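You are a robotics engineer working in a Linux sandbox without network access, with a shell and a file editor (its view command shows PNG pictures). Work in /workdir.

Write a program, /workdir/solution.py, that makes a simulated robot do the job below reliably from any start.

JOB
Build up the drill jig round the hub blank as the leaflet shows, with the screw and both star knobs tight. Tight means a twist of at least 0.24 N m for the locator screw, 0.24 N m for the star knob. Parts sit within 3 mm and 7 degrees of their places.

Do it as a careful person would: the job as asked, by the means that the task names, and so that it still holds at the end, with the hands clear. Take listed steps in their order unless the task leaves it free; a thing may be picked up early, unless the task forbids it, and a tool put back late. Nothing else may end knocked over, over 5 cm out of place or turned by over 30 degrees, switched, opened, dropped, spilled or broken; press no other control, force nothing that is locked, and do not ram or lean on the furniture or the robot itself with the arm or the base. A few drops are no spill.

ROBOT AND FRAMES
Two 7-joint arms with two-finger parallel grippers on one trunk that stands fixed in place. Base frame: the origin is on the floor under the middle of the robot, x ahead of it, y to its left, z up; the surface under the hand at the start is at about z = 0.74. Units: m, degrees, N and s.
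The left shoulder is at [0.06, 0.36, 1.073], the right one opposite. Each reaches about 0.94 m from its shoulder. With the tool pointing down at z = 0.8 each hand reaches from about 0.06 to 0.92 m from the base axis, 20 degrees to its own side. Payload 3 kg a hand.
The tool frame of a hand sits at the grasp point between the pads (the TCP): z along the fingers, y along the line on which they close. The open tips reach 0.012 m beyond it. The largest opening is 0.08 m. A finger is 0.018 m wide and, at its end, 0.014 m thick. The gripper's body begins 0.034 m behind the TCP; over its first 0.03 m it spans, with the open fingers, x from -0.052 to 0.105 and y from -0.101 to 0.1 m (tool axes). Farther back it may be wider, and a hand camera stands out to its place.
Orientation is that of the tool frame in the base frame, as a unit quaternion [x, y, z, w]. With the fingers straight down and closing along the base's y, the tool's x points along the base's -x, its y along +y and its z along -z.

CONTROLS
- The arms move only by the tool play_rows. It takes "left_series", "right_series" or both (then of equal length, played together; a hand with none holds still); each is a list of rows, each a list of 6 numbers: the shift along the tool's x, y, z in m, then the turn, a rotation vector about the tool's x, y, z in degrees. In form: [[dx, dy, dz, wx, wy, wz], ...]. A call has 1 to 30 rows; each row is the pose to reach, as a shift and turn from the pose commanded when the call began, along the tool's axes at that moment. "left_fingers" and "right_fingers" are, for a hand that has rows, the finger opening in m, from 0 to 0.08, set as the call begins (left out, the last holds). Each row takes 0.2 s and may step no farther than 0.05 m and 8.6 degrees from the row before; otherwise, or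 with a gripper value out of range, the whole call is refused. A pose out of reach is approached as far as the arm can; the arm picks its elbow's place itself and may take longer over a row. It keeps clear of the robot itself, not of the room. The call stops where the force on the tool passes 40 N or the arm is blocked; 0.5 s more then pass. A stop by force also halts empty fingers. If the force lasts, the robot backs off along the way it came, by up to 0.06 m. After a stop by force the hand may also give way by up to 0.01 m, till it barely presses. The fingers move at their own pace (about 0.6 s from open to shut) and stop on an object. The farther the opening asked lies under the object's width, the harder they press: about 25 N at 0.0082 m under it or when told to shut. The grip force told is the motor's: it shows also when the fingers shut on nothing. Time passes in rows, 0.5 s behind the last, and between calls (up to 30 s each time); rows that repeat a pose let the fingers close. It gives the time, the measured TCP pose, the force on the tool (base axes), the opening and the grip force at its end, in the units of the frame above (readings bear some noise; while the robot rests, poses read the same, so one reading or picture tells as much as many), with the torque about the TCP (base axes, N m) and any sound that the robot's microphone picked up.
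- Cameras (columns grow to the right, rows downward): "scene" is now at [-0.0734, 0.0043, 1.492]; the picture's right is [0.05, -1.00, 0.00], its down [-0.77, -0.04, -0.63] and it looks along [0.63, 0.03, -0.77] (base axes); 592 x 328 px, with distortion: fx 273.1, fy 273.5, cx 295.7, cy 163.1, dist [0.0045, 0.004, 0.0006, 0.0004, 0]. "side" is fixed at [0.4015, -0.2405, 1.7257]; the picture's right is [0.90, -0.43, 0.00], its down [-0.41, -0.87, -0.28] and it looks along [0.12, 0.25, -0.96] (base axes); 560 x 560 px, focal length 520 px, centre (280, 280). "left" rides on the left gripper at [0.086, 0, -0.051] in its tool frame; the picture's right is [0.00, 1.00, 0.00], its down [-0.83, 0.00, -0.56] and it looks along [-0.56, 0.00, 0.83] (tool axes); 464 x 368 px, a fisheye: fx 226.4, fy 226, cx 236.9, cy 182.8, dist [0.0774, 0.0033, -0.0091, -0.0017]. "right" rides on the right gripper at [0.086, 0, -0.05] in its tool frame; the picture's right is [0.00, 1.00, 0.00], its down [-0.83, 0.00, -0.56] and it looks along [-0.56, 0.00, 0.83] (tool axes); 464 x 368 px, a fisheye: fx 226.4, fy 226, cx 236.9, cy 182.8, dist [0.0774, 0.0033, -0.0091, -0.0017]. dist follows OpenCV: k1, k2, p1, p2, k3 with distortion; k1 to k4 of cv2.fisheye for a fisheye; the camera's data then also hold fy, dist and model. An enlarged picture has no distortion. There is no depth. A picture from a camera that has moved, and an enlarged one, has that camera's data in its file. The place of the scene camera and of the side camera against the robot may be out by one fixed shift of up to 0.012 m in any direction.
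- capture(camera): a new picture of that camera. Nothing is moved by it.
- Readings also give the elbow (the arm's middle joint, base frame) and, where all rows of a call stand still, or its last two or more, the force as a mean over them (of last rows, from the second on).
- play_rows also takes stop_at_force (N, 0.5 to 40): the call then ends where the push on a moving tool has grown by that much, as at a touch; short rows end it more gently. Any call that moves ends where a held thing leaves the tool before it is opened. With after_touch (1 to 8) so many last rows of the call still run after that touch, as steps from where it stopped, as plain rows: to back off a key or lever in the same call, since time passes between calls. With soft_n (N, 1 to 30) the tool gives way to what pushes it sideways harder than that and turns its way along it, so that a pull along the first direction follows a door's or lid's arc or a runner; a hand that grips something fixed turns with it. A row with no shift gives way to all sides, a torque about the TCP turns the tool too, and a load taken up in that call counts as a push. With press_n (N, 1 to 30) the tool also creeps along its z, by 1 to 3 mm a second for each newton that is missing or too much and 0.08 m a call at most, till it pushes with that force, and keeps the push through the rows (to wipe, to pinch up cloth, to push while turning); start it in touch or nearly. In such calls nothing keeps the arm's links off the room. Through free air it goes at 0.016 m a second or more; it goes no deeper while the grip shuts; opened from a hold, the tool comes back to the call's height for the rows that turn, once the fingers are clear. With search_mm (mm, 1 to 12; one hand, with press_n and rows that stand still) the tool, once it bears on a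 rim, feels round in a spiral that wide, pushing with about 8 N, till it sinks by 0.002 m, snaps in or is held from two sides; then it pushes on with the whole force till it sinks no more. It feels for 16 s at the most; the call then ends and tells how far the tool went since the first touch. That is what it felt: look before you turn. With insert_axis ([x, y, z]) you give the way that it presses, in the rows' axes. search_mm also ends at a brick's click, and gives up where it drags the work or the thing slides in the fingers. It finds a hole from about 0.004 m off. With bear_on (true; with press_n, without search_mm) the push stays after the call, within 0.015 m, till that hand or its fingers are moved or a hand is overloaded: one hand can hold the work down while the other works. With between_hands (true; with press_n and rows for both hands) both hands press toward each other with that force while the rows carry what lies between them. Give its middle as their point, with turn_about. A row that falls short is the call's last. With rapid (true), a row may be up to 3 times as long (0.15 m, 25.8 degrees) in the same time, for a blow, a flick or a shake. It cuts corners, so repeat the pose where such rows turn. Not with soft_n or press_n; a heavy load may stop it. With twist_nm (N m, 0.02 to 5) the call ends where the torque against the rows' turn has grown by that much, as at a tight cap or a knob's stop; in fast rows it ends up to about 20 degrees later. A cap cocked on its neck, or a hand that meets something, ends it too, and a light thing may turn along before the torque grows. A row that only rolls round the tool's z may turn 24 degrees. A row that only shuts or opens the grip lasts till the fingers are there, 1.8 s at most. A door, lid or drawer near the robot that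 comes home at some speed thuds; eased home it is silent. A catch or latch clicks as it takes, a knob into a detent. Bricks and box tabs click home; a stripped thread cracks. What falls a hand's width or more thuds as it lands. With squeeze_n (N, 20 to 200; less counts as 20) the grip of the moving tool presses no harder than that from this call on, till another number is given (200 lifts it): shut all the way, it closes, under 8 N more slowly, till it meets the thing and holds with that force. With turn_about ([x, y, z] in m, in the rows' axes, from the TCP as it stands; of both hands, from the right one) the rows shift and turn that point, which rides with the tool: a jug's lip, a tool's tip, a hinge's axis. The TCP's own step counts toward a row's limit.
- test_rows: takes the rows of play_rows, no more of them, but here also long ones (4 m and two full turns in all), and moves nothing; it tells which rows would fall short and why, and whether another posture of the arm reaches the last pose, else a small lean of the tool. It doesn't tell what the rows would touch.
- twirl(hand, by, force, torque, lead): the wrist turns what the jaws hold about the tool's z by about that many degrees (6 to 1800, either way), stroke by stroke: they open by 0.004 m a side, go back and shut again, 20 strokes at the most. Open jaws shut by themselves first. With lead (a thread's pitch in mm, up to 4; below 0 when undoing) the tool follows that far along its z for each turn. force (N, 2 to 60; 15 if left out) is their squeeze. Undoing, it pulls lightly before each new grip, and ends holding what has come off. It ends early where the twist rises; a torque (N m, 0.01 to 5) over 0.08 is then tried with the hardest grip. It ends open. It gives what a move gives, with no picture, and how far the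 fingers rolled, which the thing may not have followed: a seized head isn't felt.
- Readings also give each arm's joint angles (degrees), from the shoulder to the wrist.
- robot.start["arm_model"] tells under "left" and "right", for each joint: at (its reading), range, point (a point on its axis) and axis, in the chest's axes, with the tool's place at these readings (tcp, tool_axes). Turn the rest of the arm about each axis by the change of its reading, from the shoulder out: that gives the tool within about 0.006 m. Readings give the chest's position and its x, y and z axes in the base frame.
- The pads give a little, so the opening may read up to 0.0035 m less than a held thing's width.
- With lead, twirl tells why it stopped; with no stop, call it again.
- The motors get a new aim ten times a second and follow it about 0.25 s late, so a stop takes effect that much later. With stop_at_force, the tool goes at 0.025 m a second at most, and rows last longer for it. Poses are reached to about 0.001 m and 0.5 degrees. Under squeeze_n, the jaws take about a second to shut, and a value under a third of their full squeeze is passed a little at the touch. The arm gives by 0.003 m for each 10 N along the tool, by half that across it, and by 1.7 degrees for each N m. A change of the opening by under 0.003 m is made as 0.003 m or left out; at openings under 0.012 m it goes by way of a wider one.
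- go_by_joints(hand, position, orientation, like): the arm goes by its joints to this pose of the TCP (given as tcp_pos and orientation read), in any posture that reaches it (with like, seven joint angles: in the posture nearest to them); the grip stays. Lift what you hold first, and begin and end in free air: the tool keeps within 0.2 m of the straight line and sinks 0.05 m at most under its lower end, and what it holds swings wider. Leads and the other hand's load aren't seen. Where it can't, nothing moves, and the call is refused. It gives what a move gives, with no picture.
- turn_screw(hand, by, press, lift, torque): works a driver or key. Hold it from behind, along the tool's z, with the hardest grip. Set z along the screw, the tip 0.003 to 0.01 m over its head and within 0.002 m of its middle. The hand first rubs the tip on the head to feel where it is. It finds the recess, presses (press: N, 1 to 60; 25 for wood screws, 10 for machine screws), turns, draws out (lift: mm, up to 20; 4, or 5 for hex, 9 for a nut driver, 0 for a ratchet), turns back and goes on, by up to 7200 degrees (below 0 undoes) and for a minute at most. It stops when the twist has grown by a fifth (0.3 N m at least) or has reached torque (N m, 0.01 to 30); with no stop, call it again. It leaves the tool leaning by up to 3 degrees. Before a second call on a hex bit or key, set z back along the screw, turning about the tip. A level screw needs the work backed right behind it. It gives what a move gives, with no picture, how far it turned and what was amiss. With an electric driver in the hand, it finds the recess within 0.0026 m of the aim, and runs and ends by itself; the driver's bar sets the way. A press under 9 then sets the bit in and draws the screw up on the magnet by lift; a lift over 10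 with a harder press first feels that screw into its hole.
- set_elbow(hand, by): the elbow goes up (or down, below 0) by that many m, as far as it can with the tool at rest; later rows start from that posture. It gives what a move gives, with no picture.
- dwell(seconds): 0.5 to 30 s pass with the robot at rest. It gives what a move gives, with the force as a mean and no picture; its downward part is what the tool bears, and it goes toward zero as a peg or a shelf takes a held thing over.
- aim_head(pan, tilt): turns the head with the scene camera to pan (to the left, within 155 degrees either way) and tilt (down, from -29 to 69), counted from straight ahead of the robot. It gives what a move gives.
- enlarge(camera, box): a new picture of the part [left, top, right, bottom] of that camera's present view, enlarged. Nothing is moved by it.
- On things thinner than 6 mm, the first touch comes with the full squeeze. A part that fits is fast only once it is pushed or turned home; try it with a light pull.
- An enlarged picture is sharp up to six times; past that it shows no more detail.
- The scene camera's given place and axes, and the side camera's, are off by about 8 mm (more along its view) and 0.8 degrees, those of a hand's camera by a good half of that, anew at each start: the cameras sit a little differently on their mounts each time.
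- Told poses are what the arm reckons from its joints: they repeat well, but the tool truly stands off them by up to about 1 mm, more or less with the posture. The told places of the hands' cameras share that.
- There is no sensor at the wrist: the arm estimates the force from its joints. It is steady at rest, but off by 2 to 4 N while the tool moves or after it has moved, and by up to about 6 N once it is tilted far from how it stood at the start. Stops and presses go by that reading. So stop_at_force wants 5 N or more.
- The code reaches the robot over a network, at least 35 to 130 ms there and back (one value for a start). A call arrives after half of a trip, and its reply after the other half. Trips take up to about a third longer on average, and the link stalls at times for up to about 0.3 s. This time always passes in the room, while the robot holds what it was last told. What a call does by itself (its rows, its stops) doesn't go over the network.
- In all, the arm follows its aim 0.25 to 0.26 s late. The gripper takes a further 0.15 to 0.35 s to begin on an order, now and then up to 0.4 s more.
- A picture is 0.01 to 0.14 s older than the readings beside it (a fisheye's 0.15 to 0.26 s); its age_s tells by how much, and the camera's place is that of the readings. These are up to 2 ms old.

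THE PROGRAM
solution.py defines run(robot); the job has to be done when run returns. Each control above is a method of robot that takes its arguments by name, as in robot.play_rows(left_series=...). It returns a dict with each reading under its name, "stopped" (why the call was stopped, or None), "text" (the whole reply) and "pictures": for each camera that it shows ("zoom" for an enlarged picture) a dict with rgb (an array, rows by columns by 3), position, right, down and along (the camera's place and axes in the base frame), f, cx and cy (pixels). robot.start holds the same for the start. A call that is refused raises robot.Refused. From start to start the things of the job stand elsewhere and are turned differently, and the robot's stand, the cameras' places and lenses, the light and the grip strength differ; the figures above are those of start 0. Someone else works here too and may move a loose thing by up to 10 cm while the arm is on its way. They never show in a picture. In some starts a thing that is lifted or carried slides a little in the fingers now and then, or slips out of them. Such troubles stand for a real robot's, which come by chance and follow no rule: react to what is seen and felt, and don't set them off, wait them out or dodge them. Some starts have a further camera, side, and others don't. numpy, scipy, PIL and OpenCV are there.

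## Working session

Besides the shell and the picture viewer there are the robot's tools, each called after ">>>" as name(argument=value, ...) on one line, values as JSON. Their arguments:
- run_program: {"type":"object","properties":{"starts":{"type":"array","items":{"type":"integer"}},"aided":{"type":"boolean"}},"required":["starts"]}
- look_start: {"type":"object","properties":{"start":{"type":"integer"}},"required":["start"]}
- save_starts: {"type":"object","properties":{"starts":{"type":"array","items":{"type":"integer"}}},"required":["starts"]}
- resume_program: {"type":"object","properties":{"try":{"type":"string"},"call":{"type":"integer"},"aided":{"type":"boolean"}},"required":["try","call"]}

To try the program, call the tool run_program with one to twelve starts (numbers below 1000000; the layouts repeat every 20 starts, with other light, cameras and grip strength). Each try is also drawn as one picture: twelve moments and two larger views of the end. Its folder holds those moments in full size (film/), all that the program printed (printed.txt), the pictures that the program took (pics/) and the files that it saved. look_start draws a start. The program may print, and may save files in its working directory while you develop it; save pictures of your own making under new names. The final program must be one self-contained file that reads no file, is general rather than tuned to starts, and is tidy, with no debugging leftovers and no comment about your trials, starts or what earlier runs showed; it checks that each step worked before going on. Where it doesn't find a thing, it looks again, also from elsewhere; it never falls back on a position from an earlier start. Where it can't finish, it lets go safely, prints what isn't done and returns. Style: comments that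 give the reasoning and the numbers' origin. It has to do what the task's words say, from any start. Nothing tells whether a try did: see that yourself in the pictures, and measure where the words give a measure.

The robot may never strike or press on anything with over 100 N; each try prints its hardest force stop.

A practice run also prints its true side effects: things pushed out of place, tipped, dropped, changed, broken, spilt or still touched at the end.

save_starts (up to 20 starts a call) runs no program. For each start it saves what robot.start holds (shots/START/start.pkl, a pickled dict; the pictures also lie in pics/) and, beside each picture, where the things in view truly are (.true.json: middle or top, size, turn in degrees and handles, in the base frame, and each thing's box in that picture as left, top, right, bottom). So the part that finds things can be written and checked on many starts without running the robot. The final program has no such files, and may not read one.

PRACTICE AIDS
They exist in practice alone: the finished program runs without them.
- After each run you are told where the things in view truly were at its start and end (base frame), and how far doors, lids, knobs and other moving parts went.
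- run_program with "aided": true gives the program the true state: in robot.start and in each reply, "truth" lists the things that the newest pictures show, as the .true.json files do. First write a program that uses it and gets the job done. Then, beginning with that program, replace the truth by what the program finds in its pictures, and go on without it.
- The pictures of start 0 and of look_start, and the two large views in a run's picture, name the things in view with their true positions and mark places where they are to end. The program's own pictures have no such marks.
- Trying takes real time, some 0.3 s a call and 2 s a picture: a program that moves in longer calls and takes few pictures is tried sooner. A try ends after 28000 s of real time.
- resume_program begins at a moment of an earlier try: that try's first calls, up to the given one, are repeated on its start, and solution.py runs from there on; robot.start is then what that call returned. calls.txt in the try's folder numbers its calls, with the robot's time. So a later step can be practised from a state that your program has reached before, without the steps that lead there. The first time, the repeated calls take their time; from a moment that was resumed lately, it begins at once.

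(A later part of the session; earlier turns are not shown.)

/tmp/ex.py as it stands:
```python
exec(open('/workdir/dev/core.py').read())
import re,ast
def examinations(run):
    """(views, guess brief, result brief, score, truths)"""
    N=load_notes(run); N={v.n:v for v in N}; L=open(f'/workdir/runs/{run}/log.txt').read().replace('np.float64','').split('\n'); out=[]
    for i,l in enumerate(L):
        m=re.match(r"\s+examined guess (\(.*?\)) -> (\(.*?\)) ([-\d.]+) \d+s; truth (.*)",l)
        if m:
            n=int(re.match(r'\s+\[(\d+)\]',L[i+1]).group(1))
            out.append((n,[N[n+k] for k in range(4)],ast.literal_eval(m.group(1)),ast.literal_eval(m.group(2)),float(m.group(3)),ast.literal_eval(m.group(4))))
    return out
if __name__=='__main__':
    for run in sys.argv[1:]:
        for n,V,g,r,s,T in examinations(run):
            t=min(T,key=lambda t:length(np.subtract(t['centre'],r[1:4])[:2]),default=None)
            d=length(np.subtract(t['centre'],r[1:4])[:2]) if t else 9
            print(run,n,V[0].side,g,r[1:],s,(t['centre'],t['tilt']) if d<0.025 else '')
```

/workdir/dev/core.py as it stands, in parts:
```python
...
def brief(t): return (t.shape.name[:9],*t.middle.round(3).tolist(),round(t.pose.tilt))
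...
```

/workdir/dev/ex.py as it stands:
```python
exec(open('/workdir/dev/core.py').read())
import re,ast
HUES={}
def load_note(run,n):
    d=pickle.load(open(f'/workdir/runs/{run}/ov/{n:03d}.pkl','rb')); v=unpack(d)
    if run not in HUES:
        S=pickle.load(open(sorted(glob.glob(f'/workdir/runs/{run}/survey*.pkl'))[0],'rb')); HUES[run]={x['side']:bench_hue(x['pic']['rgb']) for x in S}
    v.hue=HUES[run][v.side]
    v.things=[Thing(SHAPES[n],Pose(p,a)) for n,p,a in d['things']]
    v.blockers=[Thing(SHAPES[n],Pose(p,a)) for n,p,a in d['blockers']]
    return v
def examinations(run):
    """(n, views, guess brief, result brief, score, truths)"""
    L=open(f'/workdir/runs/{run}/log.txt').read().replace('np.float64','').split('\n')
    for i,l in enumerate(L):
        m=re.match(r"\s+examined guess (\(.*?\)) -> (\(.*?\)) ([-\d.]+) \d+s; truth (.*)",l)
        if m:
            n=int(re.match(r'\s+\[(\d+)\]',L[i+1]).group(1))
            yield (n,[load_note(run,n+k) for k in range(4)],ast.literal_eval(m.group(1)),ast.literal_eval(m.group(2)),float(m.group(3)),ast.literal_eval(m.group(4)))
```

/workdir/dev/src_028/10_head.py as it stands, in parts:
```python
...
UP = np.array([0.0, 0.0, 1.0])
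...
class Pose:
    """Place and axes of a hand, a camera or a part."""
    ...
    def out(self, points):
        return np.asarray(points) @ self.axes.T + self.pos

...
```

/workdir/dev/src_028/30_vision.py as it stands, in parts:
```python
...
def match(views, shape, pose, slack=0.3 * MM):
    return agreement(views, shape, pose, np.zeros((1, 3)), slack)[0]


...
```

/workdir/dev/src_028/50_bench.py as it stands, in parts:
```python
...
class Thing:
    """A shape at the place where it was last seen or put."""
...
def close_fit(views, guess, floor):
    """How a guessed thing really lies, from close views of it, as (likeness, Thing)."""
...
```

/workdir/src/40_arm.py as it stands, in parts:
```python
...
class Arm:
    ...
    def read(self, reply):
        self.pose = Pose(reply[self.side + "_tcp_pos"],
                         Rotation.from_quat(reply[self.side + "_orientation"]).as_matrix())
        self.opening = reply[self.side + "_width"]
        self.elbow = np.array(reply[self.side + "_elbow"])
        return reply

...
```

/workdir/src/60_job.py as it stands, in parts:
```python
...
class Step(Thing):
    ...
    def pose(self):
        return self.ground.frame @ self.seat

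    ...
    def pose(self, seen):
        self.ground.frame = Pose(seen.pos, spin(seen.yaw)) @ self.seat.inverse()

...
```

View /tmp/m.png

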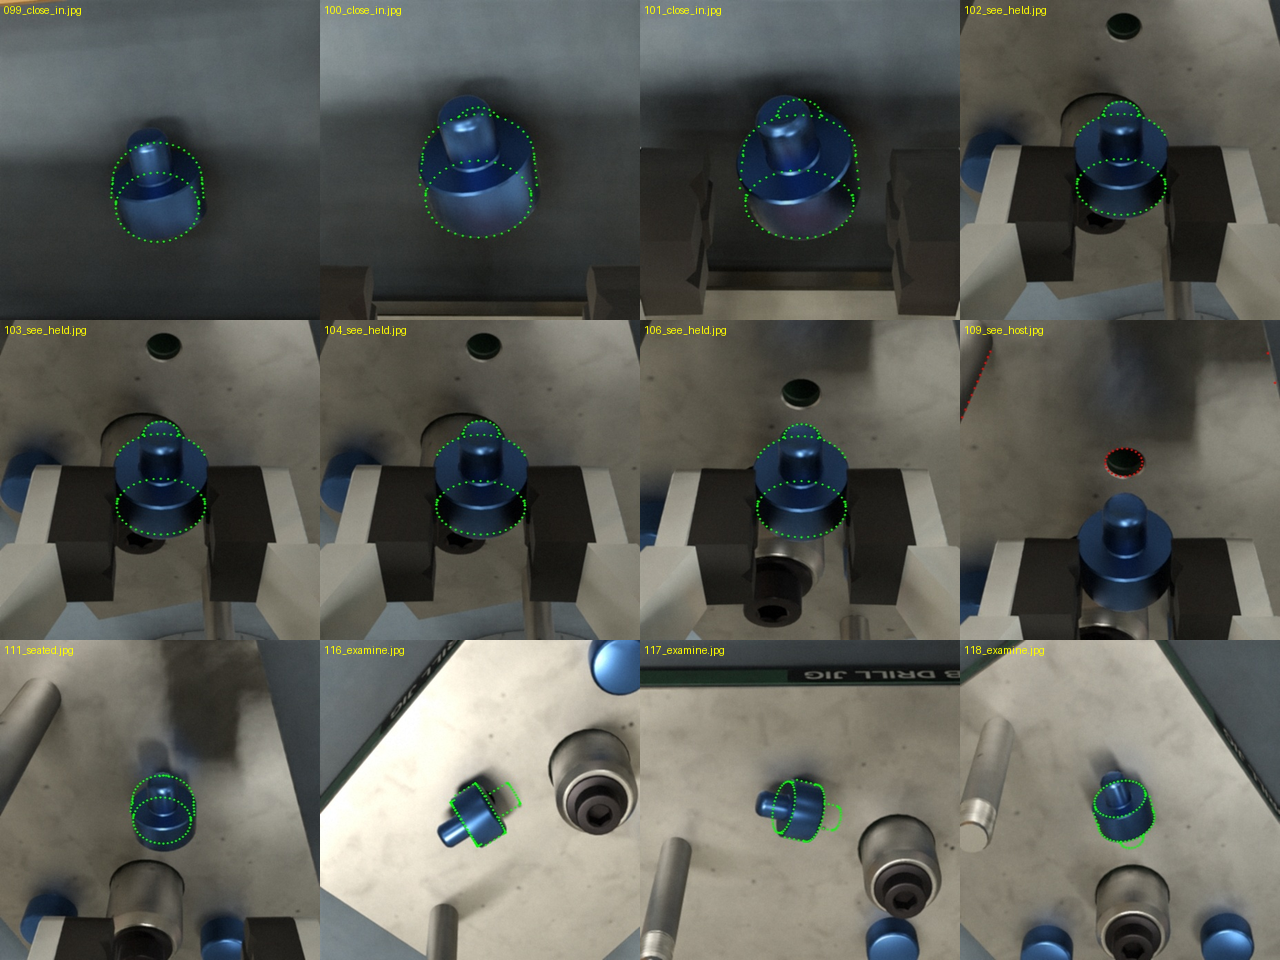

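```bash
cd /workdir; python3 - <<'E'
import re,glob,collections
D=collections.defaultdict(list)
for f in sorted(glob.glob('runs/0[12][0-9]_start*/log.txt')):
    if int(f[5:8])<19: continue
    L=open(f).read().replace('np.float64','').split('\n')
    for i,l in enumerate(L):
        m=re.match(r"\s+take \w+ \('(.*?)', .*, (\d+)\) hand",l)
        if m and int(m.group(2))==0:
            fits=[]
            for k in L[i+1:i+8]:
                g=re.match(r"\s+\[\d+\] close_in fit ([-\d.]+)",k)
                if g: fits.append(float(g.group(1)))
                elif 'take' in k or 'seized' in k or 'Setback' in k: break
            if fits and fits[0]>0.2: D[m.group(1)].append((max(fits[:2]),fits,f[5:17]))
for k,v in D.items():
    v.sort(); print(k,len(v),[(x[1],x[2][:3]+x[2][-3:]) for x in v[:4]])
E
cat > /tmp/t.py <<'E'
exec(open('/workdir/dev/ex.py').read())
import time
from multiprocessing import Pool
cv2.setNumThreads(1)
def one(a):
    run,k=a; n,V,g,r,s,T=[e for e in examinations(run) if e[0]==k][0]
    shape=V[0].things[0].shape
    axes=np.eye(3) if g[4]<1 else V[0].things[0].pose.axes
    guess=Thing(shape,Pose(np.array(g[1:4])-axes@UP*shape.height/2,axes)); out=[]
    for _ in range(3):
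        sc,guess=close_fit(V,guess,0.7395); out.append((round(float(sc),2),brief(guess)[1:]))
    print(run,n,'old',r[1:],s,out,flush=True)
with Pool(2) as p: p.map(one,[('028_start912',k) for k in (116,144,148,174,202)],1)
E
OMP_NUM_THREADS=1 python3 /tmp/t.py | sed 's/np.float64//g'
```

```text
locator s 20 [([0.44, 0.41, 0.4], '028910'), ([0.71, 0.69, 0.68], '028908'), ([0.74, 0.64, 0.66], '025902'), ([0.74, 0.67, 0.59], '024817')]
hex key 16 [([0.39, 0.27, 0.31], '021602'), ([0.46, 0.26, 0.48], '024805'), ([0.49, 0.28, 0.5], '024817'), ([0.54, 0.45, 0.51], '022709')]
rest butt 53 [([0.38, 0.33, 0.23], '028912'), ([0.49, 0.12], '028912'), ([0.51, 0.05], '021602'), ([0.6, 0.59, 0.68], '021602')]
star knob 33 [([0.33, 0.32, 0.58], '028910'), ([0.43, 0.31, 0.64], '021607'), ([0.42, 0.45, 0.64], '022706'), ([0.44, 0.48, 0.58], '022706')]
centre lo 23 [([0.59, 0.52, 0.68], '024810'), ([0.62, 0.58, 0.61], '025901'), ([0.59, 0.63, 0.61], '025902'), ([0.63, 0.03], '025902')]
hub blank 17 [([0.58, 0.52, 0.8], '024805'), ([0.68, 0.72, 0.82], '028912'), ([0.68, 0.73, 0.82], '025901'), ([0.72, 0.73, 0.85], '022706')]
spacer sl 33 [([0.43, 0.3, 0.54], '021607'), ([0.44, 0.36, 0.51], '025901'), ([0.46, 0.35, 0.49], '022709'), ([0.49, 0.34, 0.5], '025901')]
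bush plat 15 [([0.82, 0.78, 0.68], '028910'), ([0.86], '028910'), ([0.88, 0.84, 0.78], '028912'), ([0.9, 0.85, 0.75], '025901')]
large dri 38 [([0.57, 0.38, 0.6], '025901'), ([0.61, 0.44, 0.7], '028910'), ([0.62, 0.55, 0.63], '024815'), ([0.63, 0.62, 0.63], '022700')]
small dri 37 [([0.69, 0.47, 0.58], '024805'), ([0.72, 0.6, 0.53], '025905'), ([0.72, 0.69, 0.67], '028910'), ([0.73, 0.68, 0.7], '028910')]
028_start912 116 old (0.669, -0.067, 0.767, 74) 0.39 [(0.4, (0.669, -0.067, 0.767, 74)), (0.4, (0.668, -0.068, 0.768, 75)), (0.4, (0.668, -0.068, 0.768, 74))]
028_start912 144 old (0.669, -0.07, 0.762, 0) 0.4 [(0.4, (0.667, -0.072, 0.766, 17)), (0.38, (0.667, -0.072, 0.767, 19)), (0.4, (0.668, -0.067, 0.768, 75))]
028_start912 174 old (0.669, -0.068, 0.768, 75) 0.4 [(0.4, (0.669, -0.068, 0.768, 75)), (0.4, (0.668, -0.068, 0.768, 74)), (0.39, (0.668, -0.068, 0.768, 74))]
028_start912 148 old (0.668, -0.072, 0.765, 19) 0.4 [(0.4, (0.668, -0.067, 0.767, 74)), (0.38, (0.67, -0.069, 0.764, 44)), (0.39, (0.669, -0.069, 0.764, 42))]
028_start912 202 old (0.668, -0.072, 0.766, 18) 0.39 [(0.4, (0.668, -0.068, 0.768, 75)), (0.39, (0.668, -0.068, 0.769, 75)), (0.4, (0.668, -0.067, 0.767, 74))]
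```

```bash
cd /workdir; ls; ls src dev runs; wc -l src/*.py; cat dev/mk.sh; cat dev/ed.py
```

```text
alltruth.pkl
dev
pics
runs
shots
solution.py
src
start0
dev:
__pycache__
cal0.py
core.py
costs.py
cr.py
ed.py
ex.py
exall.py
found.pkl
gd.py
gs.py
gt.py
idall.py
inject.py
lg.sh
lib0.py
lint.py
m0_left.npy
main.py
mk.sh
mont.py
mounts.pkl
src_019
src_021
src_022
src_025
src_028
sub.py
tg.py
tgm.py
tp.py
x1.py
x2.py
x3.py
x4.py
x5.py
x6.py
x7.py
x8.py

runs:
002_start0
003_start0
004_start0
005_start0
006_start0
006_start12
006_start27
007_start0
007_start4
007_start7
008_start100
008_start101
008_start102
008_start103
008_start104
008_start105
008_start106
008_start107
008_start108
008_start109
009_start110
009_start111
009_start112
009_start113
009_start114
009_start115
009_start116
009_start117
009_start118
009_start119
010_start200
010_start201
010_start205
010_start216
011_start216
012_start301
012_start303
012_start312
012_start316
013_start301
014_start301
015_start301
016_start404
016_start406
016_start412
016_start416
017_start412
018_start406
019_start216
019_start316
019_start404
019_start406
020_start501
020_start508
020_start513
020_start519
021_start602
021_start607
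021_start611
021_start614
022_start700
022_start703
022_start706
022_start709
023_start709
024_start805
024_start810
024_start815
024_start817
025_start901
025_start902
025_start905
025_start907
026_start810
027_start905
028_start908
028_start910
028_start911
028_start912

src:
10_head.py
20_shapes.py
30_vision.py
40_arm.py
50_bench.py
60_job.py
  122 src/10_head.py
  296 src/20_shapes.py
  317 src/30_vision.py
  229 src/40_arm.py
  269 src/50_bench.py
  706 src/60_job.py
 1939 total
# snapshot the sources into one dev file, so later edits do not disturb queued runs
cd /workdir; (cat src/*.py; grep -v "^for _f in sorted" dev/core.py; cat ${1:-dev/main.py}) > solution.py; python3 -c "exec(open('/workdir/solution.py').read())"
import sys,re; sys.path.insert(0,'/workdir/dev')
from sub import sub
def between(P,a,b,new):
    s=open(P).read(); i=s.index(a); j=s.index(b,i) if b else len(s); open(P,'w').write(s[:i]+new+s[j:])
H,S,V,A,B,J=['/workdir/src/'+n for n in('10_head.py','20_shapes.py','30_vision.py','40_arm.py','50_bench.py','60_job.py')]
```

```bash
cd /workdir; for f in $(ls src/*.py | head -3); do echo "#### $f"; cat $f; done | head -c 29000
```

```text
#### src/10_head.py
"""Builds up the hub drill jig as its leaflet shows.

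Lengths are in metres and angles in degrees unless a name says otherwise.
"""
import copy
import itertools
from functools import cached_property
from typing import NamedTuple

import cv2
import numpy as np
from scipy import ndimage
from scipy.optimize import least_squares
from scipy.spatial.transform import Rotation

MM = 0.001
TABLE = 0.74  # the bench top, as the task gives it
UP = np.array([0.0, 0.0, 1.0])
DOWN = np.diag([-1.0, 1.0, -1.0])  # the tool's axes: fingers down, closing along y


def turn(vector):
    """Matrix of a rotation vector given in degrees."""
    return Rotation.from_rotvec(vector, degrees=True).as_matrix()


def turn_vector(matrix):
    return Rotation.from_matrix(matrix).as_rotvec(degrees=True)


def spin(angle):
    return turn(UP * angle)


def length(vector):
    return np.linalg.norm(vector, axis=-1)


def unit(vector):
    return vector / np.maximum(length(vector), 1e-12)[..., None]


def swing(a, b):
    """The shortest rotation that takes direction a to direction b."""
    axis = np.cross(a, b)
    return turn(unit(axis) * np.degrees(np.arctan2(length(axis), a @ b)))


def heading(vector):
    return np.degrees(np.arctan2(vector[1], vector[0]))


def wrap(angle, period=360.0):
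    return (angle + period / 2) % period - period / 2


def grid(*axes):
    return np.stack(np.meshgrid(*axes, indexing="ij"), -1).reshape(-1, len(axes))


def steps(reach, step):
    """Evenly spaced values from -reach to reach."""
    count = int(round(reach / step))
    return np.arange(-count, count + 1) * step


class Pose:
    """Place and axes of a hand, a camera or a part."""

    def __init__(self, pos, axes=None):
        self.pos = np.array(pos, float)
        self.axes = np.eye(3) if axes is None else np.array(axes, float)

    def __matmul__(self, other):
        return Pose(self.out(other.pos), self.axes @ other.axes)

    def inverse(self):
        return Pose(-self.pos @ self.axes, self.axes.T)

    def out(self, points):
        return np.asarray(points) @ self.axes.T + self.pos

    def into(self, points):
        return (np.asarray(points) - self.pos) @ self.axes

    def moved(self, shift):
        return Pose(self.pos + shift, self.axes)

    def raised(self, height):
        return self.moved(UP * height)

    def turned(self, vector, point):
        """Turned by a rotation vector about a point of its own."""
        pivot = self.out(point)
        return Pose(pivot + turn(vector) @ (self.pos - pivot), turn(vector) @ self.axes)

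    def spun(self, angle, point=(0, 0, 0)):
        return self.turned(UP * angle, point)

    def at_height(self, z):
        return self.raised(z - self.pos[2])

    def matches(self, other, distance=MM, angle=0.5):
        return length(self.pos - other.pos) < distance and length(turn_vector(self.axes @ other.axes.T)) < angle

    def nudged(self, step):
        """Shifted by step[:3] and turned about its origin by step[3:] (radians)."""
        return Pose(self.pos + step[:3], turn(np.degrees(step[3:])) @ self.axes)

    @property
    def axis(self):
        return self.axes[:, 2]

    @property
    def yaw(self):
        return heading(self.axes[:, 0])

    @property
    def tilt(self):
        return np.degrees(np.arccos(np.clip(self.axis[2], -1, 1)))


#### src/20_shapes.py
# ---------------------------------------------------------------------------
# Shapes. A shape gives the edges that a camera at `eye` sees of it, as points
# with tangents in its own frame: origin under its middle, z up when it stands.
# All sizes were measured in calibrated close-ups and are written in mm.
# ---------------------------------------------------------------------------

def loop(points):
    return points, unit(np.roll(points, -1, 0) - np.roll(points, 1, 0))


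def ring(radius, height, centre=(0, 0), lobes=0.0):
    """A level circle, or with `lobes` the wavy rim of a six-pointed star."""
    count = int(np.clip(radius / MM * 5, 24, 72))
    angle = np.arange(count) * 2 * np.pi / count
    reach = radius + lobes * np.cos(6 * angle)
    return loop(np.c_[centre[0] + reach * np.cos(angle), centre[1] + reach * np.sin(angle),
                      np.full(count, height)])


def line(start, end, spacing=1.5 * MM):
    start, end = np.array(start, float), np.array(end, float)
    count = int(np.clip(length(end - start) / spacing, 3, 24))
    share = (np.arange(count)[:, None] + 0.5) / count
    return start + share * (end - start), np.tile(unit(end - start), (count, 1))


def flanks(eye, radius, low, high, centre=(0, 0)):
    """The two lines that bound an upright cylinder against its background."""
    towards = eye[:2] - centre
    if length(towards) < 1.5 * radius:
        return []
    half = np.arccos(radius / length(towards))
    angles = np.radians(heading(towards)) + np.array([-half, half])
    feet = np.asarray(centre) + radius * np.c_[np.cos(angles), np.sin(angles)]
    return [line([*foot, low], [*foot, high]) for foot in feet]


def behind_cylinder(points, eye, radius, low, high, centre=(0, 0)):
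    """Which points an upright cylinder hides; it is taken a little small to spare its own edges."""
    radius, low, high = radius - 0.3 * MM, low + 0.1 * MM, high - 0.1 * MM
    ray = eye - points + 1e-9
    cuts = (np.array([low, high]) - points[:, 2:]) / ray[:, 2:]
    enter, leave = np.maximum(cuts.min(1), 0), np.minimum(cuts.max(1), 1)
    start, run = points[:, :2] - centre, ray[:, :2]
    nearest = np.clip(-(start * run).sum(1) / (run * run).sum(1), enter, leave)
    return (enter < leave) & (length(start + nearest[:, None] * run) < radius)


def behind_box(points, eye, low, high):
    ray = eye - points + 1e-9
    first, second = (low - points) / ray, (high - points) / ray
    enter = np.maximum(np.minimum(first, second).max(1), 0)
    return enter < np.minimum(np.maximum(first, second).min(1), 1)


def rectangle(half, height):
    corners = [np.r_[half * signs, height] for signs in ((1, 1), (1, -1), (-1, -1), (-1, 1))]
    return [line(a, b) for a, b in zip(corners, corners[1:] + corners[:1])]


def spaced(low, high):
    """Values from low to high that lie at most 3 mm apart."""
    return np.linspace(low, high, 1 + int(np.ceil((high - low) / (3 * MM) - 1e-6)))


def cylinder_skin(radius, low, high, centre=(0, 0)):
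    """Points all over a cylinder's side and ends."""
    circles = [(radius, z) for z in spaced(low, high)] + [(r, z) for r in spaced(0, radius)[:-1] for z in (low, high)]
    return np.array([level(r, angle, z) + [*centre, 0] for r, z in circles
                     for angle in np.linspace(0, 360, 4 + 4 * int(r / (2 * MM)), endpoint=False)])


class Shape:
    cylinders = ()  # (radius, from, to[, centre]) of what hides things behind it
    grip = width = 0.0  # the TCP's height over its foot, and the fingers' opening, when it is held
    grip_yaws = seat_yaws = np.arange(0, 360, 10)  # the ways the hand may be turned against it, and it in its seat
    pitches = (0, 10, -10, 20, -20, 30, -30)  # the ways the hand may lean about its closing line
    lobes = 0.0
    sway = 0.3  # the tilt between the pads that a picture of it can tell
    search_yaws = (0,)  # the turns at which it looks different
    most_tilt = 180  # beyond this it cannot be righted once it has fallen
    rolls = (0,)  # the turns about its axis that a search for it has to start from once it has fallen

    @property
    def opening(self):
        """The fingers' opening that leaves 5 mm on each side of it."""
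        return self.width + 3 * self.lobes + 10 * MM

    @property
    def small(self):
        """Whether it is too small for another part to come to rest on it."""
        return self.radius < 30 * MM

    @property
    def heart(self):
        """The middle of its painted patch in a picture."""
        return UP * 0.6 * self.height

    @property
    def pinch_spots(self):
        """The points at which the hand may aim when it has fallen."""
        return np.arange(-6 * MM, self.height + 6 * MM, 2 * MM)[:, None] * UP

    def pinch_yaws(self, up):
        """The directions across its axis in which pads can close on it; `up` is the vertical in its frame."""
        return heading(up) + np.arange(0, 360, 15)

    @cached_property
    def skin(self):
        """Points all over it."""
        return np.vstack([self.flats(), *(cylinder_skin(*cylinder) for cylinder in self.cylinders)])

    def flats(self):
        """Points on the faces that belong to none of its cylinders."""
        return np.zeros((0, 3))

    def hides(self, points, eye):
        hidden = np.zeros(len(points), bool)
        for cylinder in self.cylinders:
            hidden |= behind_cylinder(points, eye, *cylinder)
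        return hidden

    def edges(self, eye):
        points, tangents = (np.concatenate(column) for column in zip(*self.curves(eye)))
        seen = ~self.hides(points, eye)
        return points[seen], tangents[seen]


class Turned(Shape):
    """A stack of cylinders (radius, from, to) with circular edges (radius, height)."""

    def __init__(self, name, paint, grip, width, stack, rings, lobes=0.0, most_tilt=180):
        self.name, self.paint, self.most_tilt = name, paint, most_tilt
        self.grip, self.width, self.lobes = np.array([grip, width, lobes]) * MM
        if lobes:
            self.grip_yaws = np.arange(0, 360, 60)  # two lobes on each pad
            self.search_yaws, self.rolls = steps(30, 5), (0, 30)
        self.stack = np.array(stack) * MM
        self.height = self.stack[-1, 2]
        widest = self.stack[:, 0].max()
        self.radius = widest + self.lobes
        self.rings = [ring(r, h, lobes=self.lobes * (r > 0.8 * widest)) for r, h in np.array(rings) * MM]
        self.cylinders = [(r - self.lobes * (r == widest) / 2, low, high) for r, low, high in self.stack]
        self.smooth = [row for row in self.stack if not (lobes and row[0] == widest)]

    def curves(self, eye):
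        return self.rings + [flank for row in self.smooth for flank in flanks(eye, *row)]


def level(radius, angle, height=0.0):
    return np.array([radius * np.cos(np.radians(angle)), radius * np.sin(np.radians(angle)), height])


class Base(Shape):
    """The jig's base; its x points from the recess to the single rear hole, the studs lie on y."""
    name, paint = "jig base", "steel"
    half = np.array([55, 90]) * MM
    height, radius, stud_top, stud_radius = np.array([20, 105, 86.4, 5]) * MM
    holes = [level(36 * MM, angle, 20 * MM) for angle in (0, 120, 240)]
    studs = [level(72 * MM, angle) for angle in (90, -90)]
    cylinders = [(5 * MM, 20 * MM, 86 * MM, stud[:2]) for stud in studs]

    def curves(self, eye):
        curves = rectangle(self.half, self.height) + [ring(12.6 * MM, self.height)]
        curves += [ring(4.3 * MM, self.height, hole[:2]) for hole in self.holes]
        for stud in self.studs:
            curves += flanks(eye, self.stud_radius, self.height, self.stud_top - 14 * MM, stud[:2])
            curves += [ring(4.1 * MM, self.stud_top, stud[:2])]
        return curves

    def flats(self):
        return grid(*(spaced(-half, half) for half in self.half), [self.height])


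class Plate(Shape):
    """The bush plate: a rhombus with round corners, long along y, with a handle in its middle."""
    name, paint = "bush plate", "red"
    thickness, height, radius, grip, width = np.array([12, 37, 87, 30, 20]) * MM
    grip_yaws = seat_yaws = np.array([0, 180])  # so that the hand's camera sees both stud holes
    search_yaws, rolls = steps(90, 4), np.arange(0, 180, 8)
    heart, most_tilt = UP * thickness, 75
    large_holes = [level(35 * MM, angle, 12 * MM) for angle in (135, -45)]
    small_holes = [level(35 * MM, angle, 12 * MM) for angle in (45, -135)]
    cylinders = [(9 * MM, 12 * MM, 26 * MM), (10 * MM, 26 * MM, 36 * MM)]

    def __init__(self):
        # The rim is the hull of three circles: its reach in a direction is the largest of theirs.
        angle = np.radians(np.arange(0, 360, 2))
        self.normals = np.c_[np.cos(angle), np.sin(angle)]
        circles = np.array([(0, 72, 15), (0, -72, 15), (0, 0, 52)]) * MM
        reaches = self.normals @ circles[:, :2].T + circles[:, 2]
        self.reach, touched = reaches.max(1), circles[reaches.argmax(1)]
        hull = touched[:, :2] + touched[:, 2:] * self.normals
        hull = np.vstack([hull, hull[:1]])
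        run = np.r_[0, np.cumsum(length(np.diff(hull, axis=0)))]
        even = np.linspace(0, run[-1], 120, endpoint=False)
        self.rim = np.c_[np.interp(even, run, hull[:, 0]), np.interp(even, run, hull[:, 1])]

    def curves(self, eye):
        curves = [loop(np.c_[self.rim, np.full(len(self.rim), self.thickness)])]
        for holes, radius in ((self.large_holes, 8.7), (self.small_holes, 6.7), (Base.studs, 5.8)):
            curves += [ring(radius * MM, self.thickness, hole[:2]) for hole in holes]
        return curves + flanks(eye, *self.cylinders[1])

    def flats(self):
        top = grid(spaced(-self.radius, self.radius), spaced(-self.radius, self.radius))
        top = np.vstack([top[(top @ self.normals.T < self.reach).all(1)], self.rim])
        return np.vstack([np.c_[top, np.full(len(top), self.thickness)], np.c_[self.rim, np.zeros(len(self.rim))]])

    def hides(self, points, eye):
        hidden = super().hides(points, eye)
        for height in (0, self.thickness - 0.1 * MM):
            share = (height - points[:, 2]) / (eye[2] - points[:, 2])
            crossing = points[:, :2] + share[:, None] * (eye - points)[:, :2]
            hidden |= (share > 0) & (crossing @ self.normals.T < self.reach).all(1)
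        return hidden


class Tip(Shape):
    """The six-sided end of the key's shaft, where it is when the key stands in its block."""
    name = "key's tip"
    low, high = np.array([6, 15]) * MM

    def curves(self, eye):
        ends = [line(*(level(3.46 * MM, a, self.low) for a in (angle, angle + 60)), 0.6 * MM)
                for angle in range(0, 360, 60) if level(1, angle + 30) @ eye > 0]
        return ends + flanks(eye, 3.1 * MM, self.low, self.high)


class Key(Shape):
    """The hex key, standing on its tip: a shaft under a T-handle with round edges that lies along x."""
    name, paint = "hex key", "yellow"
    height, radius, grip, width, rounding = np.array([112.5, 37, 100.5, 16, 3.5]) * MM
    half = np.array([36, 8, 10]) * MM  # of the handle
    grip_yaws, pitches, sway = np.array([0, 180]), (0,), 1.5
    search_yaws, rolls = steps(90, 6), np.arange(0, 180, 20)
    heart = UP * (height - half[2])
    cylinders = np.array([(3, 6, 78.5), (5.5, 78.5, 92.5)]) * MM  # the shaft and its collar
    pinch_spots = np.r_[np.arange(20, 70, 4)[:, None] * MM * UP, heart + steps(24 * MM, 8 * MM)[:, None] * [1, 0, 0]]

    def pinch_yaws(self, up):
        return 0, 90, 180, 270

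    def curves(self, eye):
        curves = TIP.curves(eye) + flanks(eye, 3.1 * MM, TIP.high, 78.5 * MM)
        core = self.half - self.rounding
        for along, first, second in (np.roll(np.eye(3), k, 0) for k in range(3)):
            for a, b in itertools.product((first, -first), (second, -second)):
                edge = self.heart + (a + b) * core
                out = unit(np.cross(along, eye - edge))
                out *= np.sign(out @ a)
                if out @ b > 0:  # only then does this round edge bound the handle against its background
                    edge = edge + out * self.rounding
                    curves.append(line(edge - along * core, edge + along * core))
        return curves

    def hides(self, points, eye):
        inner = self.half - 0.5 * self.rounding
        return behind_box(points, eye, self.heart - inner, self.heart + inner)

    def flats(self):
        points = grid(*(spaced(-half, half) for half in self.half))
        return self.heart + points[np.isclose(abs(points), self.half).any(1)]


class Block(Shape):
    """The square block in whose middle the key stands."""
    name = "key's block"
    half, height = np.array([30, 30]) * MM, 38.5 * MM
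    search_yaws = steps(45, 3)

    def curves(self, eye):
        return rectangle(self.half, self.height)


# The open tips reach 12 mm past the TCP; each grip height leaves them 1 to 4 mm over the
# surface below the gripped stretch once the part is in place.
BASE, PLATE, TIP, KEY, BLOCK = Base(), Plate(), Tip(), Key(), Block()
LOCATOR = Turned("centre locator", "steel", 24, 24, [(12, 0, 24.3), (10.1, 24.3, 27)],
                 [(11.2, 0), (12, 1), (12, 24.3), (10.1, 27), (4.4, 27), (4.4, 0)])
SCREW = Turned("locator screw", "black", 49.5, 13, [(4, 0, 35), (9, 35, 35.6), (6.5, 35.6, 42.6)],
               [(4, 0.7), (9, 35.3), (6.4, 42.6), (3.8, 42.6)])
BUTTON = Turned("rest button", "blue", 23, 18, [(3.9, 0, 9), (9, 9, 17), (8, 17, 18.6)],
                [(3.7, 0.4), (9, 9), (8, 18.6)])
HUB = Turned("hub blank", "steel", 25, 40, [(46, 0, 9.8), (20, 9.8, 28)],
             [(46, 0.5), (46, 9.8), (20.2, 9.8), (20.1, 28), (12.4, 28), (12.4, 0)], most_tilt=75)
SLEEVE = Turned("spacer sleeve", "steel", 39, 22, [(11, 0, 41), (10.2, 41, 42)],
                [(11, 1), (11, 41), (10.2, 42), (5.4, 42), (5.4, 0)], most_tilt=90)
KNOB = Turned("star knob", "black", 23, 31, [(10, 0, 9.7), (16.2, 9.7, 22.6)],
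              [(10.1, 0.3), (16.25, 9.7), (16.25, 21.4), (15.1, 22.6), (6.5, 22.6), (5.3, 0)], lobes=1.6)
LARGE_BUSH = Turned("large drill bush", "black", 25.5, 22, [(7.9, 0, 12), (10.9, 12, 22)],
                    [(7.4, 0.7), (10.9, 12), (10.9, 22), (4.5, 22), (4.5, 0)])
SMALL_BUSH = Turned("small drill bush", "brass", 25.5, 18, [(5.9, 0, 12), (8.9, 12, 22)],
                    [(5.6, 0.9), (8.9, 12), (8.9, 22), (2.5, 22), (2.5, 0)])


#### src/30_vision.py
# ---------------------------------------------------------------------------
# Pictures, and fitting shapes to their edges
# ---------------------------------------------------------------------------

def sample(image, pixels):
    """Bilinear values of an image at pixels of any array shape; zero outside it."""
    flat = pixels.reshape(-1, 2).astype(np.float32)
    padded = np.resize(flat, (-(-len(flat) // 512), 512, 2))  # remap wants a modest width
    values = cv2.remap(image, padded, None, cv2.INTER_LINEAR)
    return values.reshape(padded.shape[0] * 512, -1)[:len(flat)].reshape(*pixels.shape[:-1], -1)


class Lens:
    """The geometry of one picture: a pinhole, or a fisheye by OpenCV's model."""

    def __init__(self, picture, pose):
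        self.pose = pose
        self.focal = np.array([picture["f"], picture.get("fy", picture["f"])])
        self.centre = np.array([picture["cx"], picture["cy"]])
        self.size = np.array(picture["rgb"].shape[1::-1])
        self.bend = picture["dist"] if picture.get("model") == "fisheye" else None

    def project(self, points):
        local = self.pose.into(points)
        if self.bend is None:
            return local[..., :2] / np.maximum(local[..., 2:], 1e-3) * self.focal + self.centre
        angle = np.arctan2(length(local[..., :2]), local[..., 2])
        bent = angle * np.polyval([*self.bend[::-1], 1], angle ** 2)
        return unit(local[..., :2]) * bent[..., None] * self.focal + self.centre

    def inside(self, pixels, margin=2):
        return ((pixels > margin) & (pixels < self.size - 1 - margin)).all(-1)

    def on_level(self, pixels, height):
        """Where the rays of an enlarged picture's pixels meet a level plane."""
        rays = np.c_[(np.reshape(pixels, (-1, 2)) - self.centre) / self.focal, np.ones(np.size(pixels) // 2)]
        rays = rays @ self.pose.axes.T
        return self.pose.pos + rays * (height - self.pose.pos[2]) / np.minimum(rays[:, 2:], -0.3)

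    def pixel_size(self, point):
        return length(point - self.pose.pos) / self.focal[0]


class Area:
    """A rectangle of the bench, cut into square cells."""

    def __init__(self, low, high, cell):
        self.low, self.cell = np.array(low[:2]), cell
        self.shape = tuple(np.ceil((np.array(high[:2]) - self.low) / cell).astype(int))

    def place(self, cells, height):
        cells = np.asarray(cells)
        return np.concatenate([self.low + cells * self.cell, np.broadcast_to(height, cells.shape[:-1])[..., None]], -1)

    def points(self, height):
        return self.place(np.moveaxis(np.indices(self.shape), 0, -1), height)

    def cells(self, points):
        cells = np.round((points[..., :2] - self.low) / self.cell).astype(int)
        return tuple(np.clip(cells, 0, np.subtract(self.shape, 1)).T)


def told_camera(picture):
    axes = np.column_stack([picture["right"], picture["down"], picture["along"]])
    return Pose(picture["position"], Rotation.from_matrix(axes).as_matrix())


def log_colours(rgb):
    """Warmth, greenness and lightness of each pixel, as logarithms."""
    logs = np.log(cv2.GaussianBlur(rgb.astype(np.float32), (0, 0), 1.2) + 8)
    return logs @ np.array([[1, -0.5, 1 / 3], [0, 1, 1 / 3], [-1, -0.5, 1 / 3]], np.float32)


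def bench_hue(rgb):
    """The bench top's warmth and greenness: it is the bluest large surface in a wide view."""
    hues = log_colours(rgb)[::4, ::4, :2].reshape(-1, 2)
    return np.median(hues[abs(hues[:, 0] - np.percentile(hues[:, 0], 12)) < 0.08], 0)


class View(Lens):
    """A hand camera's picture, with the camera's calibrated pose and the hand's pose and opening."""

    def __init__(self, picture, side, mount, tool, opening, hue):
        self.side, self.told = side, told_camera(picture)
        super().__init__(picture, self.told @ mount)
        self.rgb, self.tool, self.opening, self.hue = picture["rgb"], tool, opening, hue
        self.blockers = []  # (shape, pose) of things known to stand in the picture
        # In the logarithm, edges on black parts count like those on bright ones.
        self.shade = np.log(self.rgb.astype(np.float32) + 20)
        self.fields = {}

    @cached_property
    def colours(self):
        """Each pixel's colour against the bench top's, which takes out the camera's cast and exposure."""
        colours = log_colours(self.rgb) - np.float32([*self.hue, 0])
        bench = length(colours[..., :2]) < 0.08
        colours[..., 2] -= np.median(colours[bench, 2] if bench.mean() > 0.01 else colours[..., 2])
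        colours[self.rgb.min(2) > 245, :2] = 0.2, 0  # a burnt-out highlight has lost its hue: it counts as steel
        return colours

    @cached_property
    def fine_slopes(self):
        return self.slopes(1.0)

    def moved(self, shift):
        view = copy.copy(self)
        view.pose = self.pose.moved(shift)
        return view

    def slopes(self, blur):
        smooth = cv2.GaussianBlur(self.shade, (0, 0), blur)
        return [cv2.Sobel(smooth, -1, *order, scale=blur / 8) for order in ((1, 0), (0, 1))]

    def from_above(self, image, area, height):
        """The image as it lies on a level plane, in the cells of an Area."""
        points = area.points(height)
        return sample(image, self.project(points)), self.shows(points.reshape(-1, 3)).reshape(area.shape)

    def edge_field(self, blur):
        """Per pixel the edge's doubled direction as a vector, whose length saturates at 1.

        Doubling makes dark-to-bright and bright-to-dark the same, as shiny
        parts need, and lets clutter average out to zero.
        """
        blur = float(np.clip(2 ** (round(2 * np.log2(blur)) / 2), 0.7, 8))
        if blur not in self.fields:
            across, down = self.slopes(max(0.7, blur * 0.6))
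            field = np.stack([(across ** 2 - down ** 2).mean(2), 2 * (across * down).mean(2)], 2)
            field /= length(field)[..., None] + 0.03 ** 2  # half value: a step of 8 % in brightness
            self.fields[blur] = cv2.GaussianBlur(field, (0, 0), blur * 0.5)
        return self.fields[blur]

    def shows(self, points, own=None):
        """Which points lie in the picture, hidden neither by the fingers nor by another shape."""
        seen = self.inside(self.project(points))
        for shape, pose in self.blockers:
            if shape is not own:
                seen &= ~shape.hides(pose.into(points), pose.into(self.pose.pos))
        local, eye = self.tool.into(points), self.tool.into(self.pose.pos)
        for low, high in hand_boxes(self.opening)[:7]:
            seen &= ~behind_box(local, eye, low - 0.5 * MM, high + 0.5 * MM)
        return seen

    def outline(self, shape, pose):
        """The shape's visible edge points (base frame), their pixels and their normals there."""
        points, tangents = shape.edges(pose.into(self.pose.pos))
        points, tangents = pose.out(points), tangents @ pose.axes.T
        seen = self.shows(points, shape)
        points, tangents = points[seen], tangents[seen]
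        pixels = self.project(points)
        along = unit(self.project(points + 0.1 * MM * tangents) - pixels)
        return points, pixels, along[:, ::-1] * [1, -1]


def agreement(views, shape, pose, shifts, slack):
    """How well the shape's edges match the views (0 to 1) at each shift, within `slack`."""
    total, count = np.zeros(len(shifts)), 0
    for view in views:
        points, _, normals = view.outline(shape, pose)
        if len(points):
            stride = 1 + min(len(shifts) // 200, len(points) // 50)  # a wide search makes do with fewer points
            field = view.edge_field(slack / view.pixel_size(pose.pos))
            found = sample(field, view.project(points[::stride] + shifts[:, None]))
            wanted = np.c_[normals[:, 0] ** 2 - normals[:, 1] ** 2, 2 * normals.prod(1)][::stride]
            total += np.einsum("spk,pk->s", found, wanted) * len(points) / len(wanted)
            count += len(points)
    return total / max(count, 30)


def match(views, shape, pose, slack=0.3 * MM):
    return agreement(views, shape, pose, np.zeros((1, 3)), slack)[0]


def search(views, shape, poses, shifts, slack):
    """The best of the poses, each tried at all shifts."""
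    scores = np.array([agreement(views, shape, pose, shifts, slack) for pose in poses])
    which, where = np.unravel_index(scores.argmax(), scores.shape)
    return poses[which].moved(shifts[where])


def edge_gaps(view, shape, pose, reach):
    """Looks across each edge of the shape for the picture's edge.

    Gives the points, the direction in which each one's move shows in the
    picture, how far it has to move that way, and a weight.
    """
    points, pixels, normals = view.outline(shape, pose)
    if not len(points):
        return points, points, np.zeros(0), np.zeros(0)
    span = max(reach / view.pixel_size(pose.pos), 1.5)
    offsets = steps(1.5 * span, 0.5)
    spots = pixels[:, None] + offsets[:, None] * normals[:, None]
    across, down = (sample(slope, spots) for slope in view.fine_slopes)
    strength = length(across * normals[:, None, :1] + down * normals[:, None, 1:])
    peak = np.zeros_like(strength, bool)
    peak[:, 1:-1] = (strength[:, 1:-1] >= strength[:, :-2]) & (strength[:, 1:-1] > strength[:, 2:])
    merit = peak * strength / (strength + 0.1) * np.exp(-0.5 * (offsets / span) ** 2)
    rows, best = np.arange(len(points)), np.clip(merit.argmax(1), 1, len(offsets) - 2)
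    before, at, after = (strength[rows, best + k] for k in (-1, 0, 1))
    gap = offsets[best] + 0.25 * np.clip((before - after) / (before - 2 * at + after - 1e-9), -1, 1)
    # Pixels along the normal for a metre along each of the base's axes.
    rate = np.stack([((view.project(points + 0.1 * MM * axis) - pixels) * normals).sum(1)
                     for axis in np.eye(3)], 1) / (0.1 * MM)
    weight = peak[rows, best] * at ** 2 / (at ** 2 + 0.04 ** 2)
    return points, unit(rate), gap / length(rate), weight


def robust_step(design, gaps, weights, prior, drift, scale):
    """Least squares that discounts gaps over `scale`; `prior` holds the unknowns' deviations.

    Neighbouring edge points err together, so each counts as good to 0.5 mm only.
    """
    step = np.zeros(design.shape[1])
    for _ in range(6):
        trust = weights / (1 + ((gaps - design @ step) / scale) ** 2) / (0.5 * MM) ** 2
        step = np.linalg.solve((design.T * trust) @ design + np.diag(prior ** -2.0),
                               (design.T * trust) @ gaps - drift / prior ** 2)
    return step


def deviations(shift, rise, tilt, yaw):
    return np.r_[shift, shift, rise, np.radians([tilt, tilt, yaw])]


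def refine(views, shape, pose, prior, reach=1.2 * MM):
    """Shifts the shape, and turns it about its grip point, until its edges lie on the pictures' edges."""
    drift, pivot = np.zeros(6), Pose(UP * shape.grip)
    for span in np.geomspace(reach, 0.35 * MM, 5):
        found = [edge_gaps(view, shape, pose, span) for view in views]
        points, ways, gaps, weights = (np.concatenate(column) for column in zip(*found))
        design = np.c_[ways, np.cross(points - pose.out(pivot.pos), ways)]
        step = robust_step(design, gaps, weights, prior, drift, span / 2)
        pose, drift = (po
```

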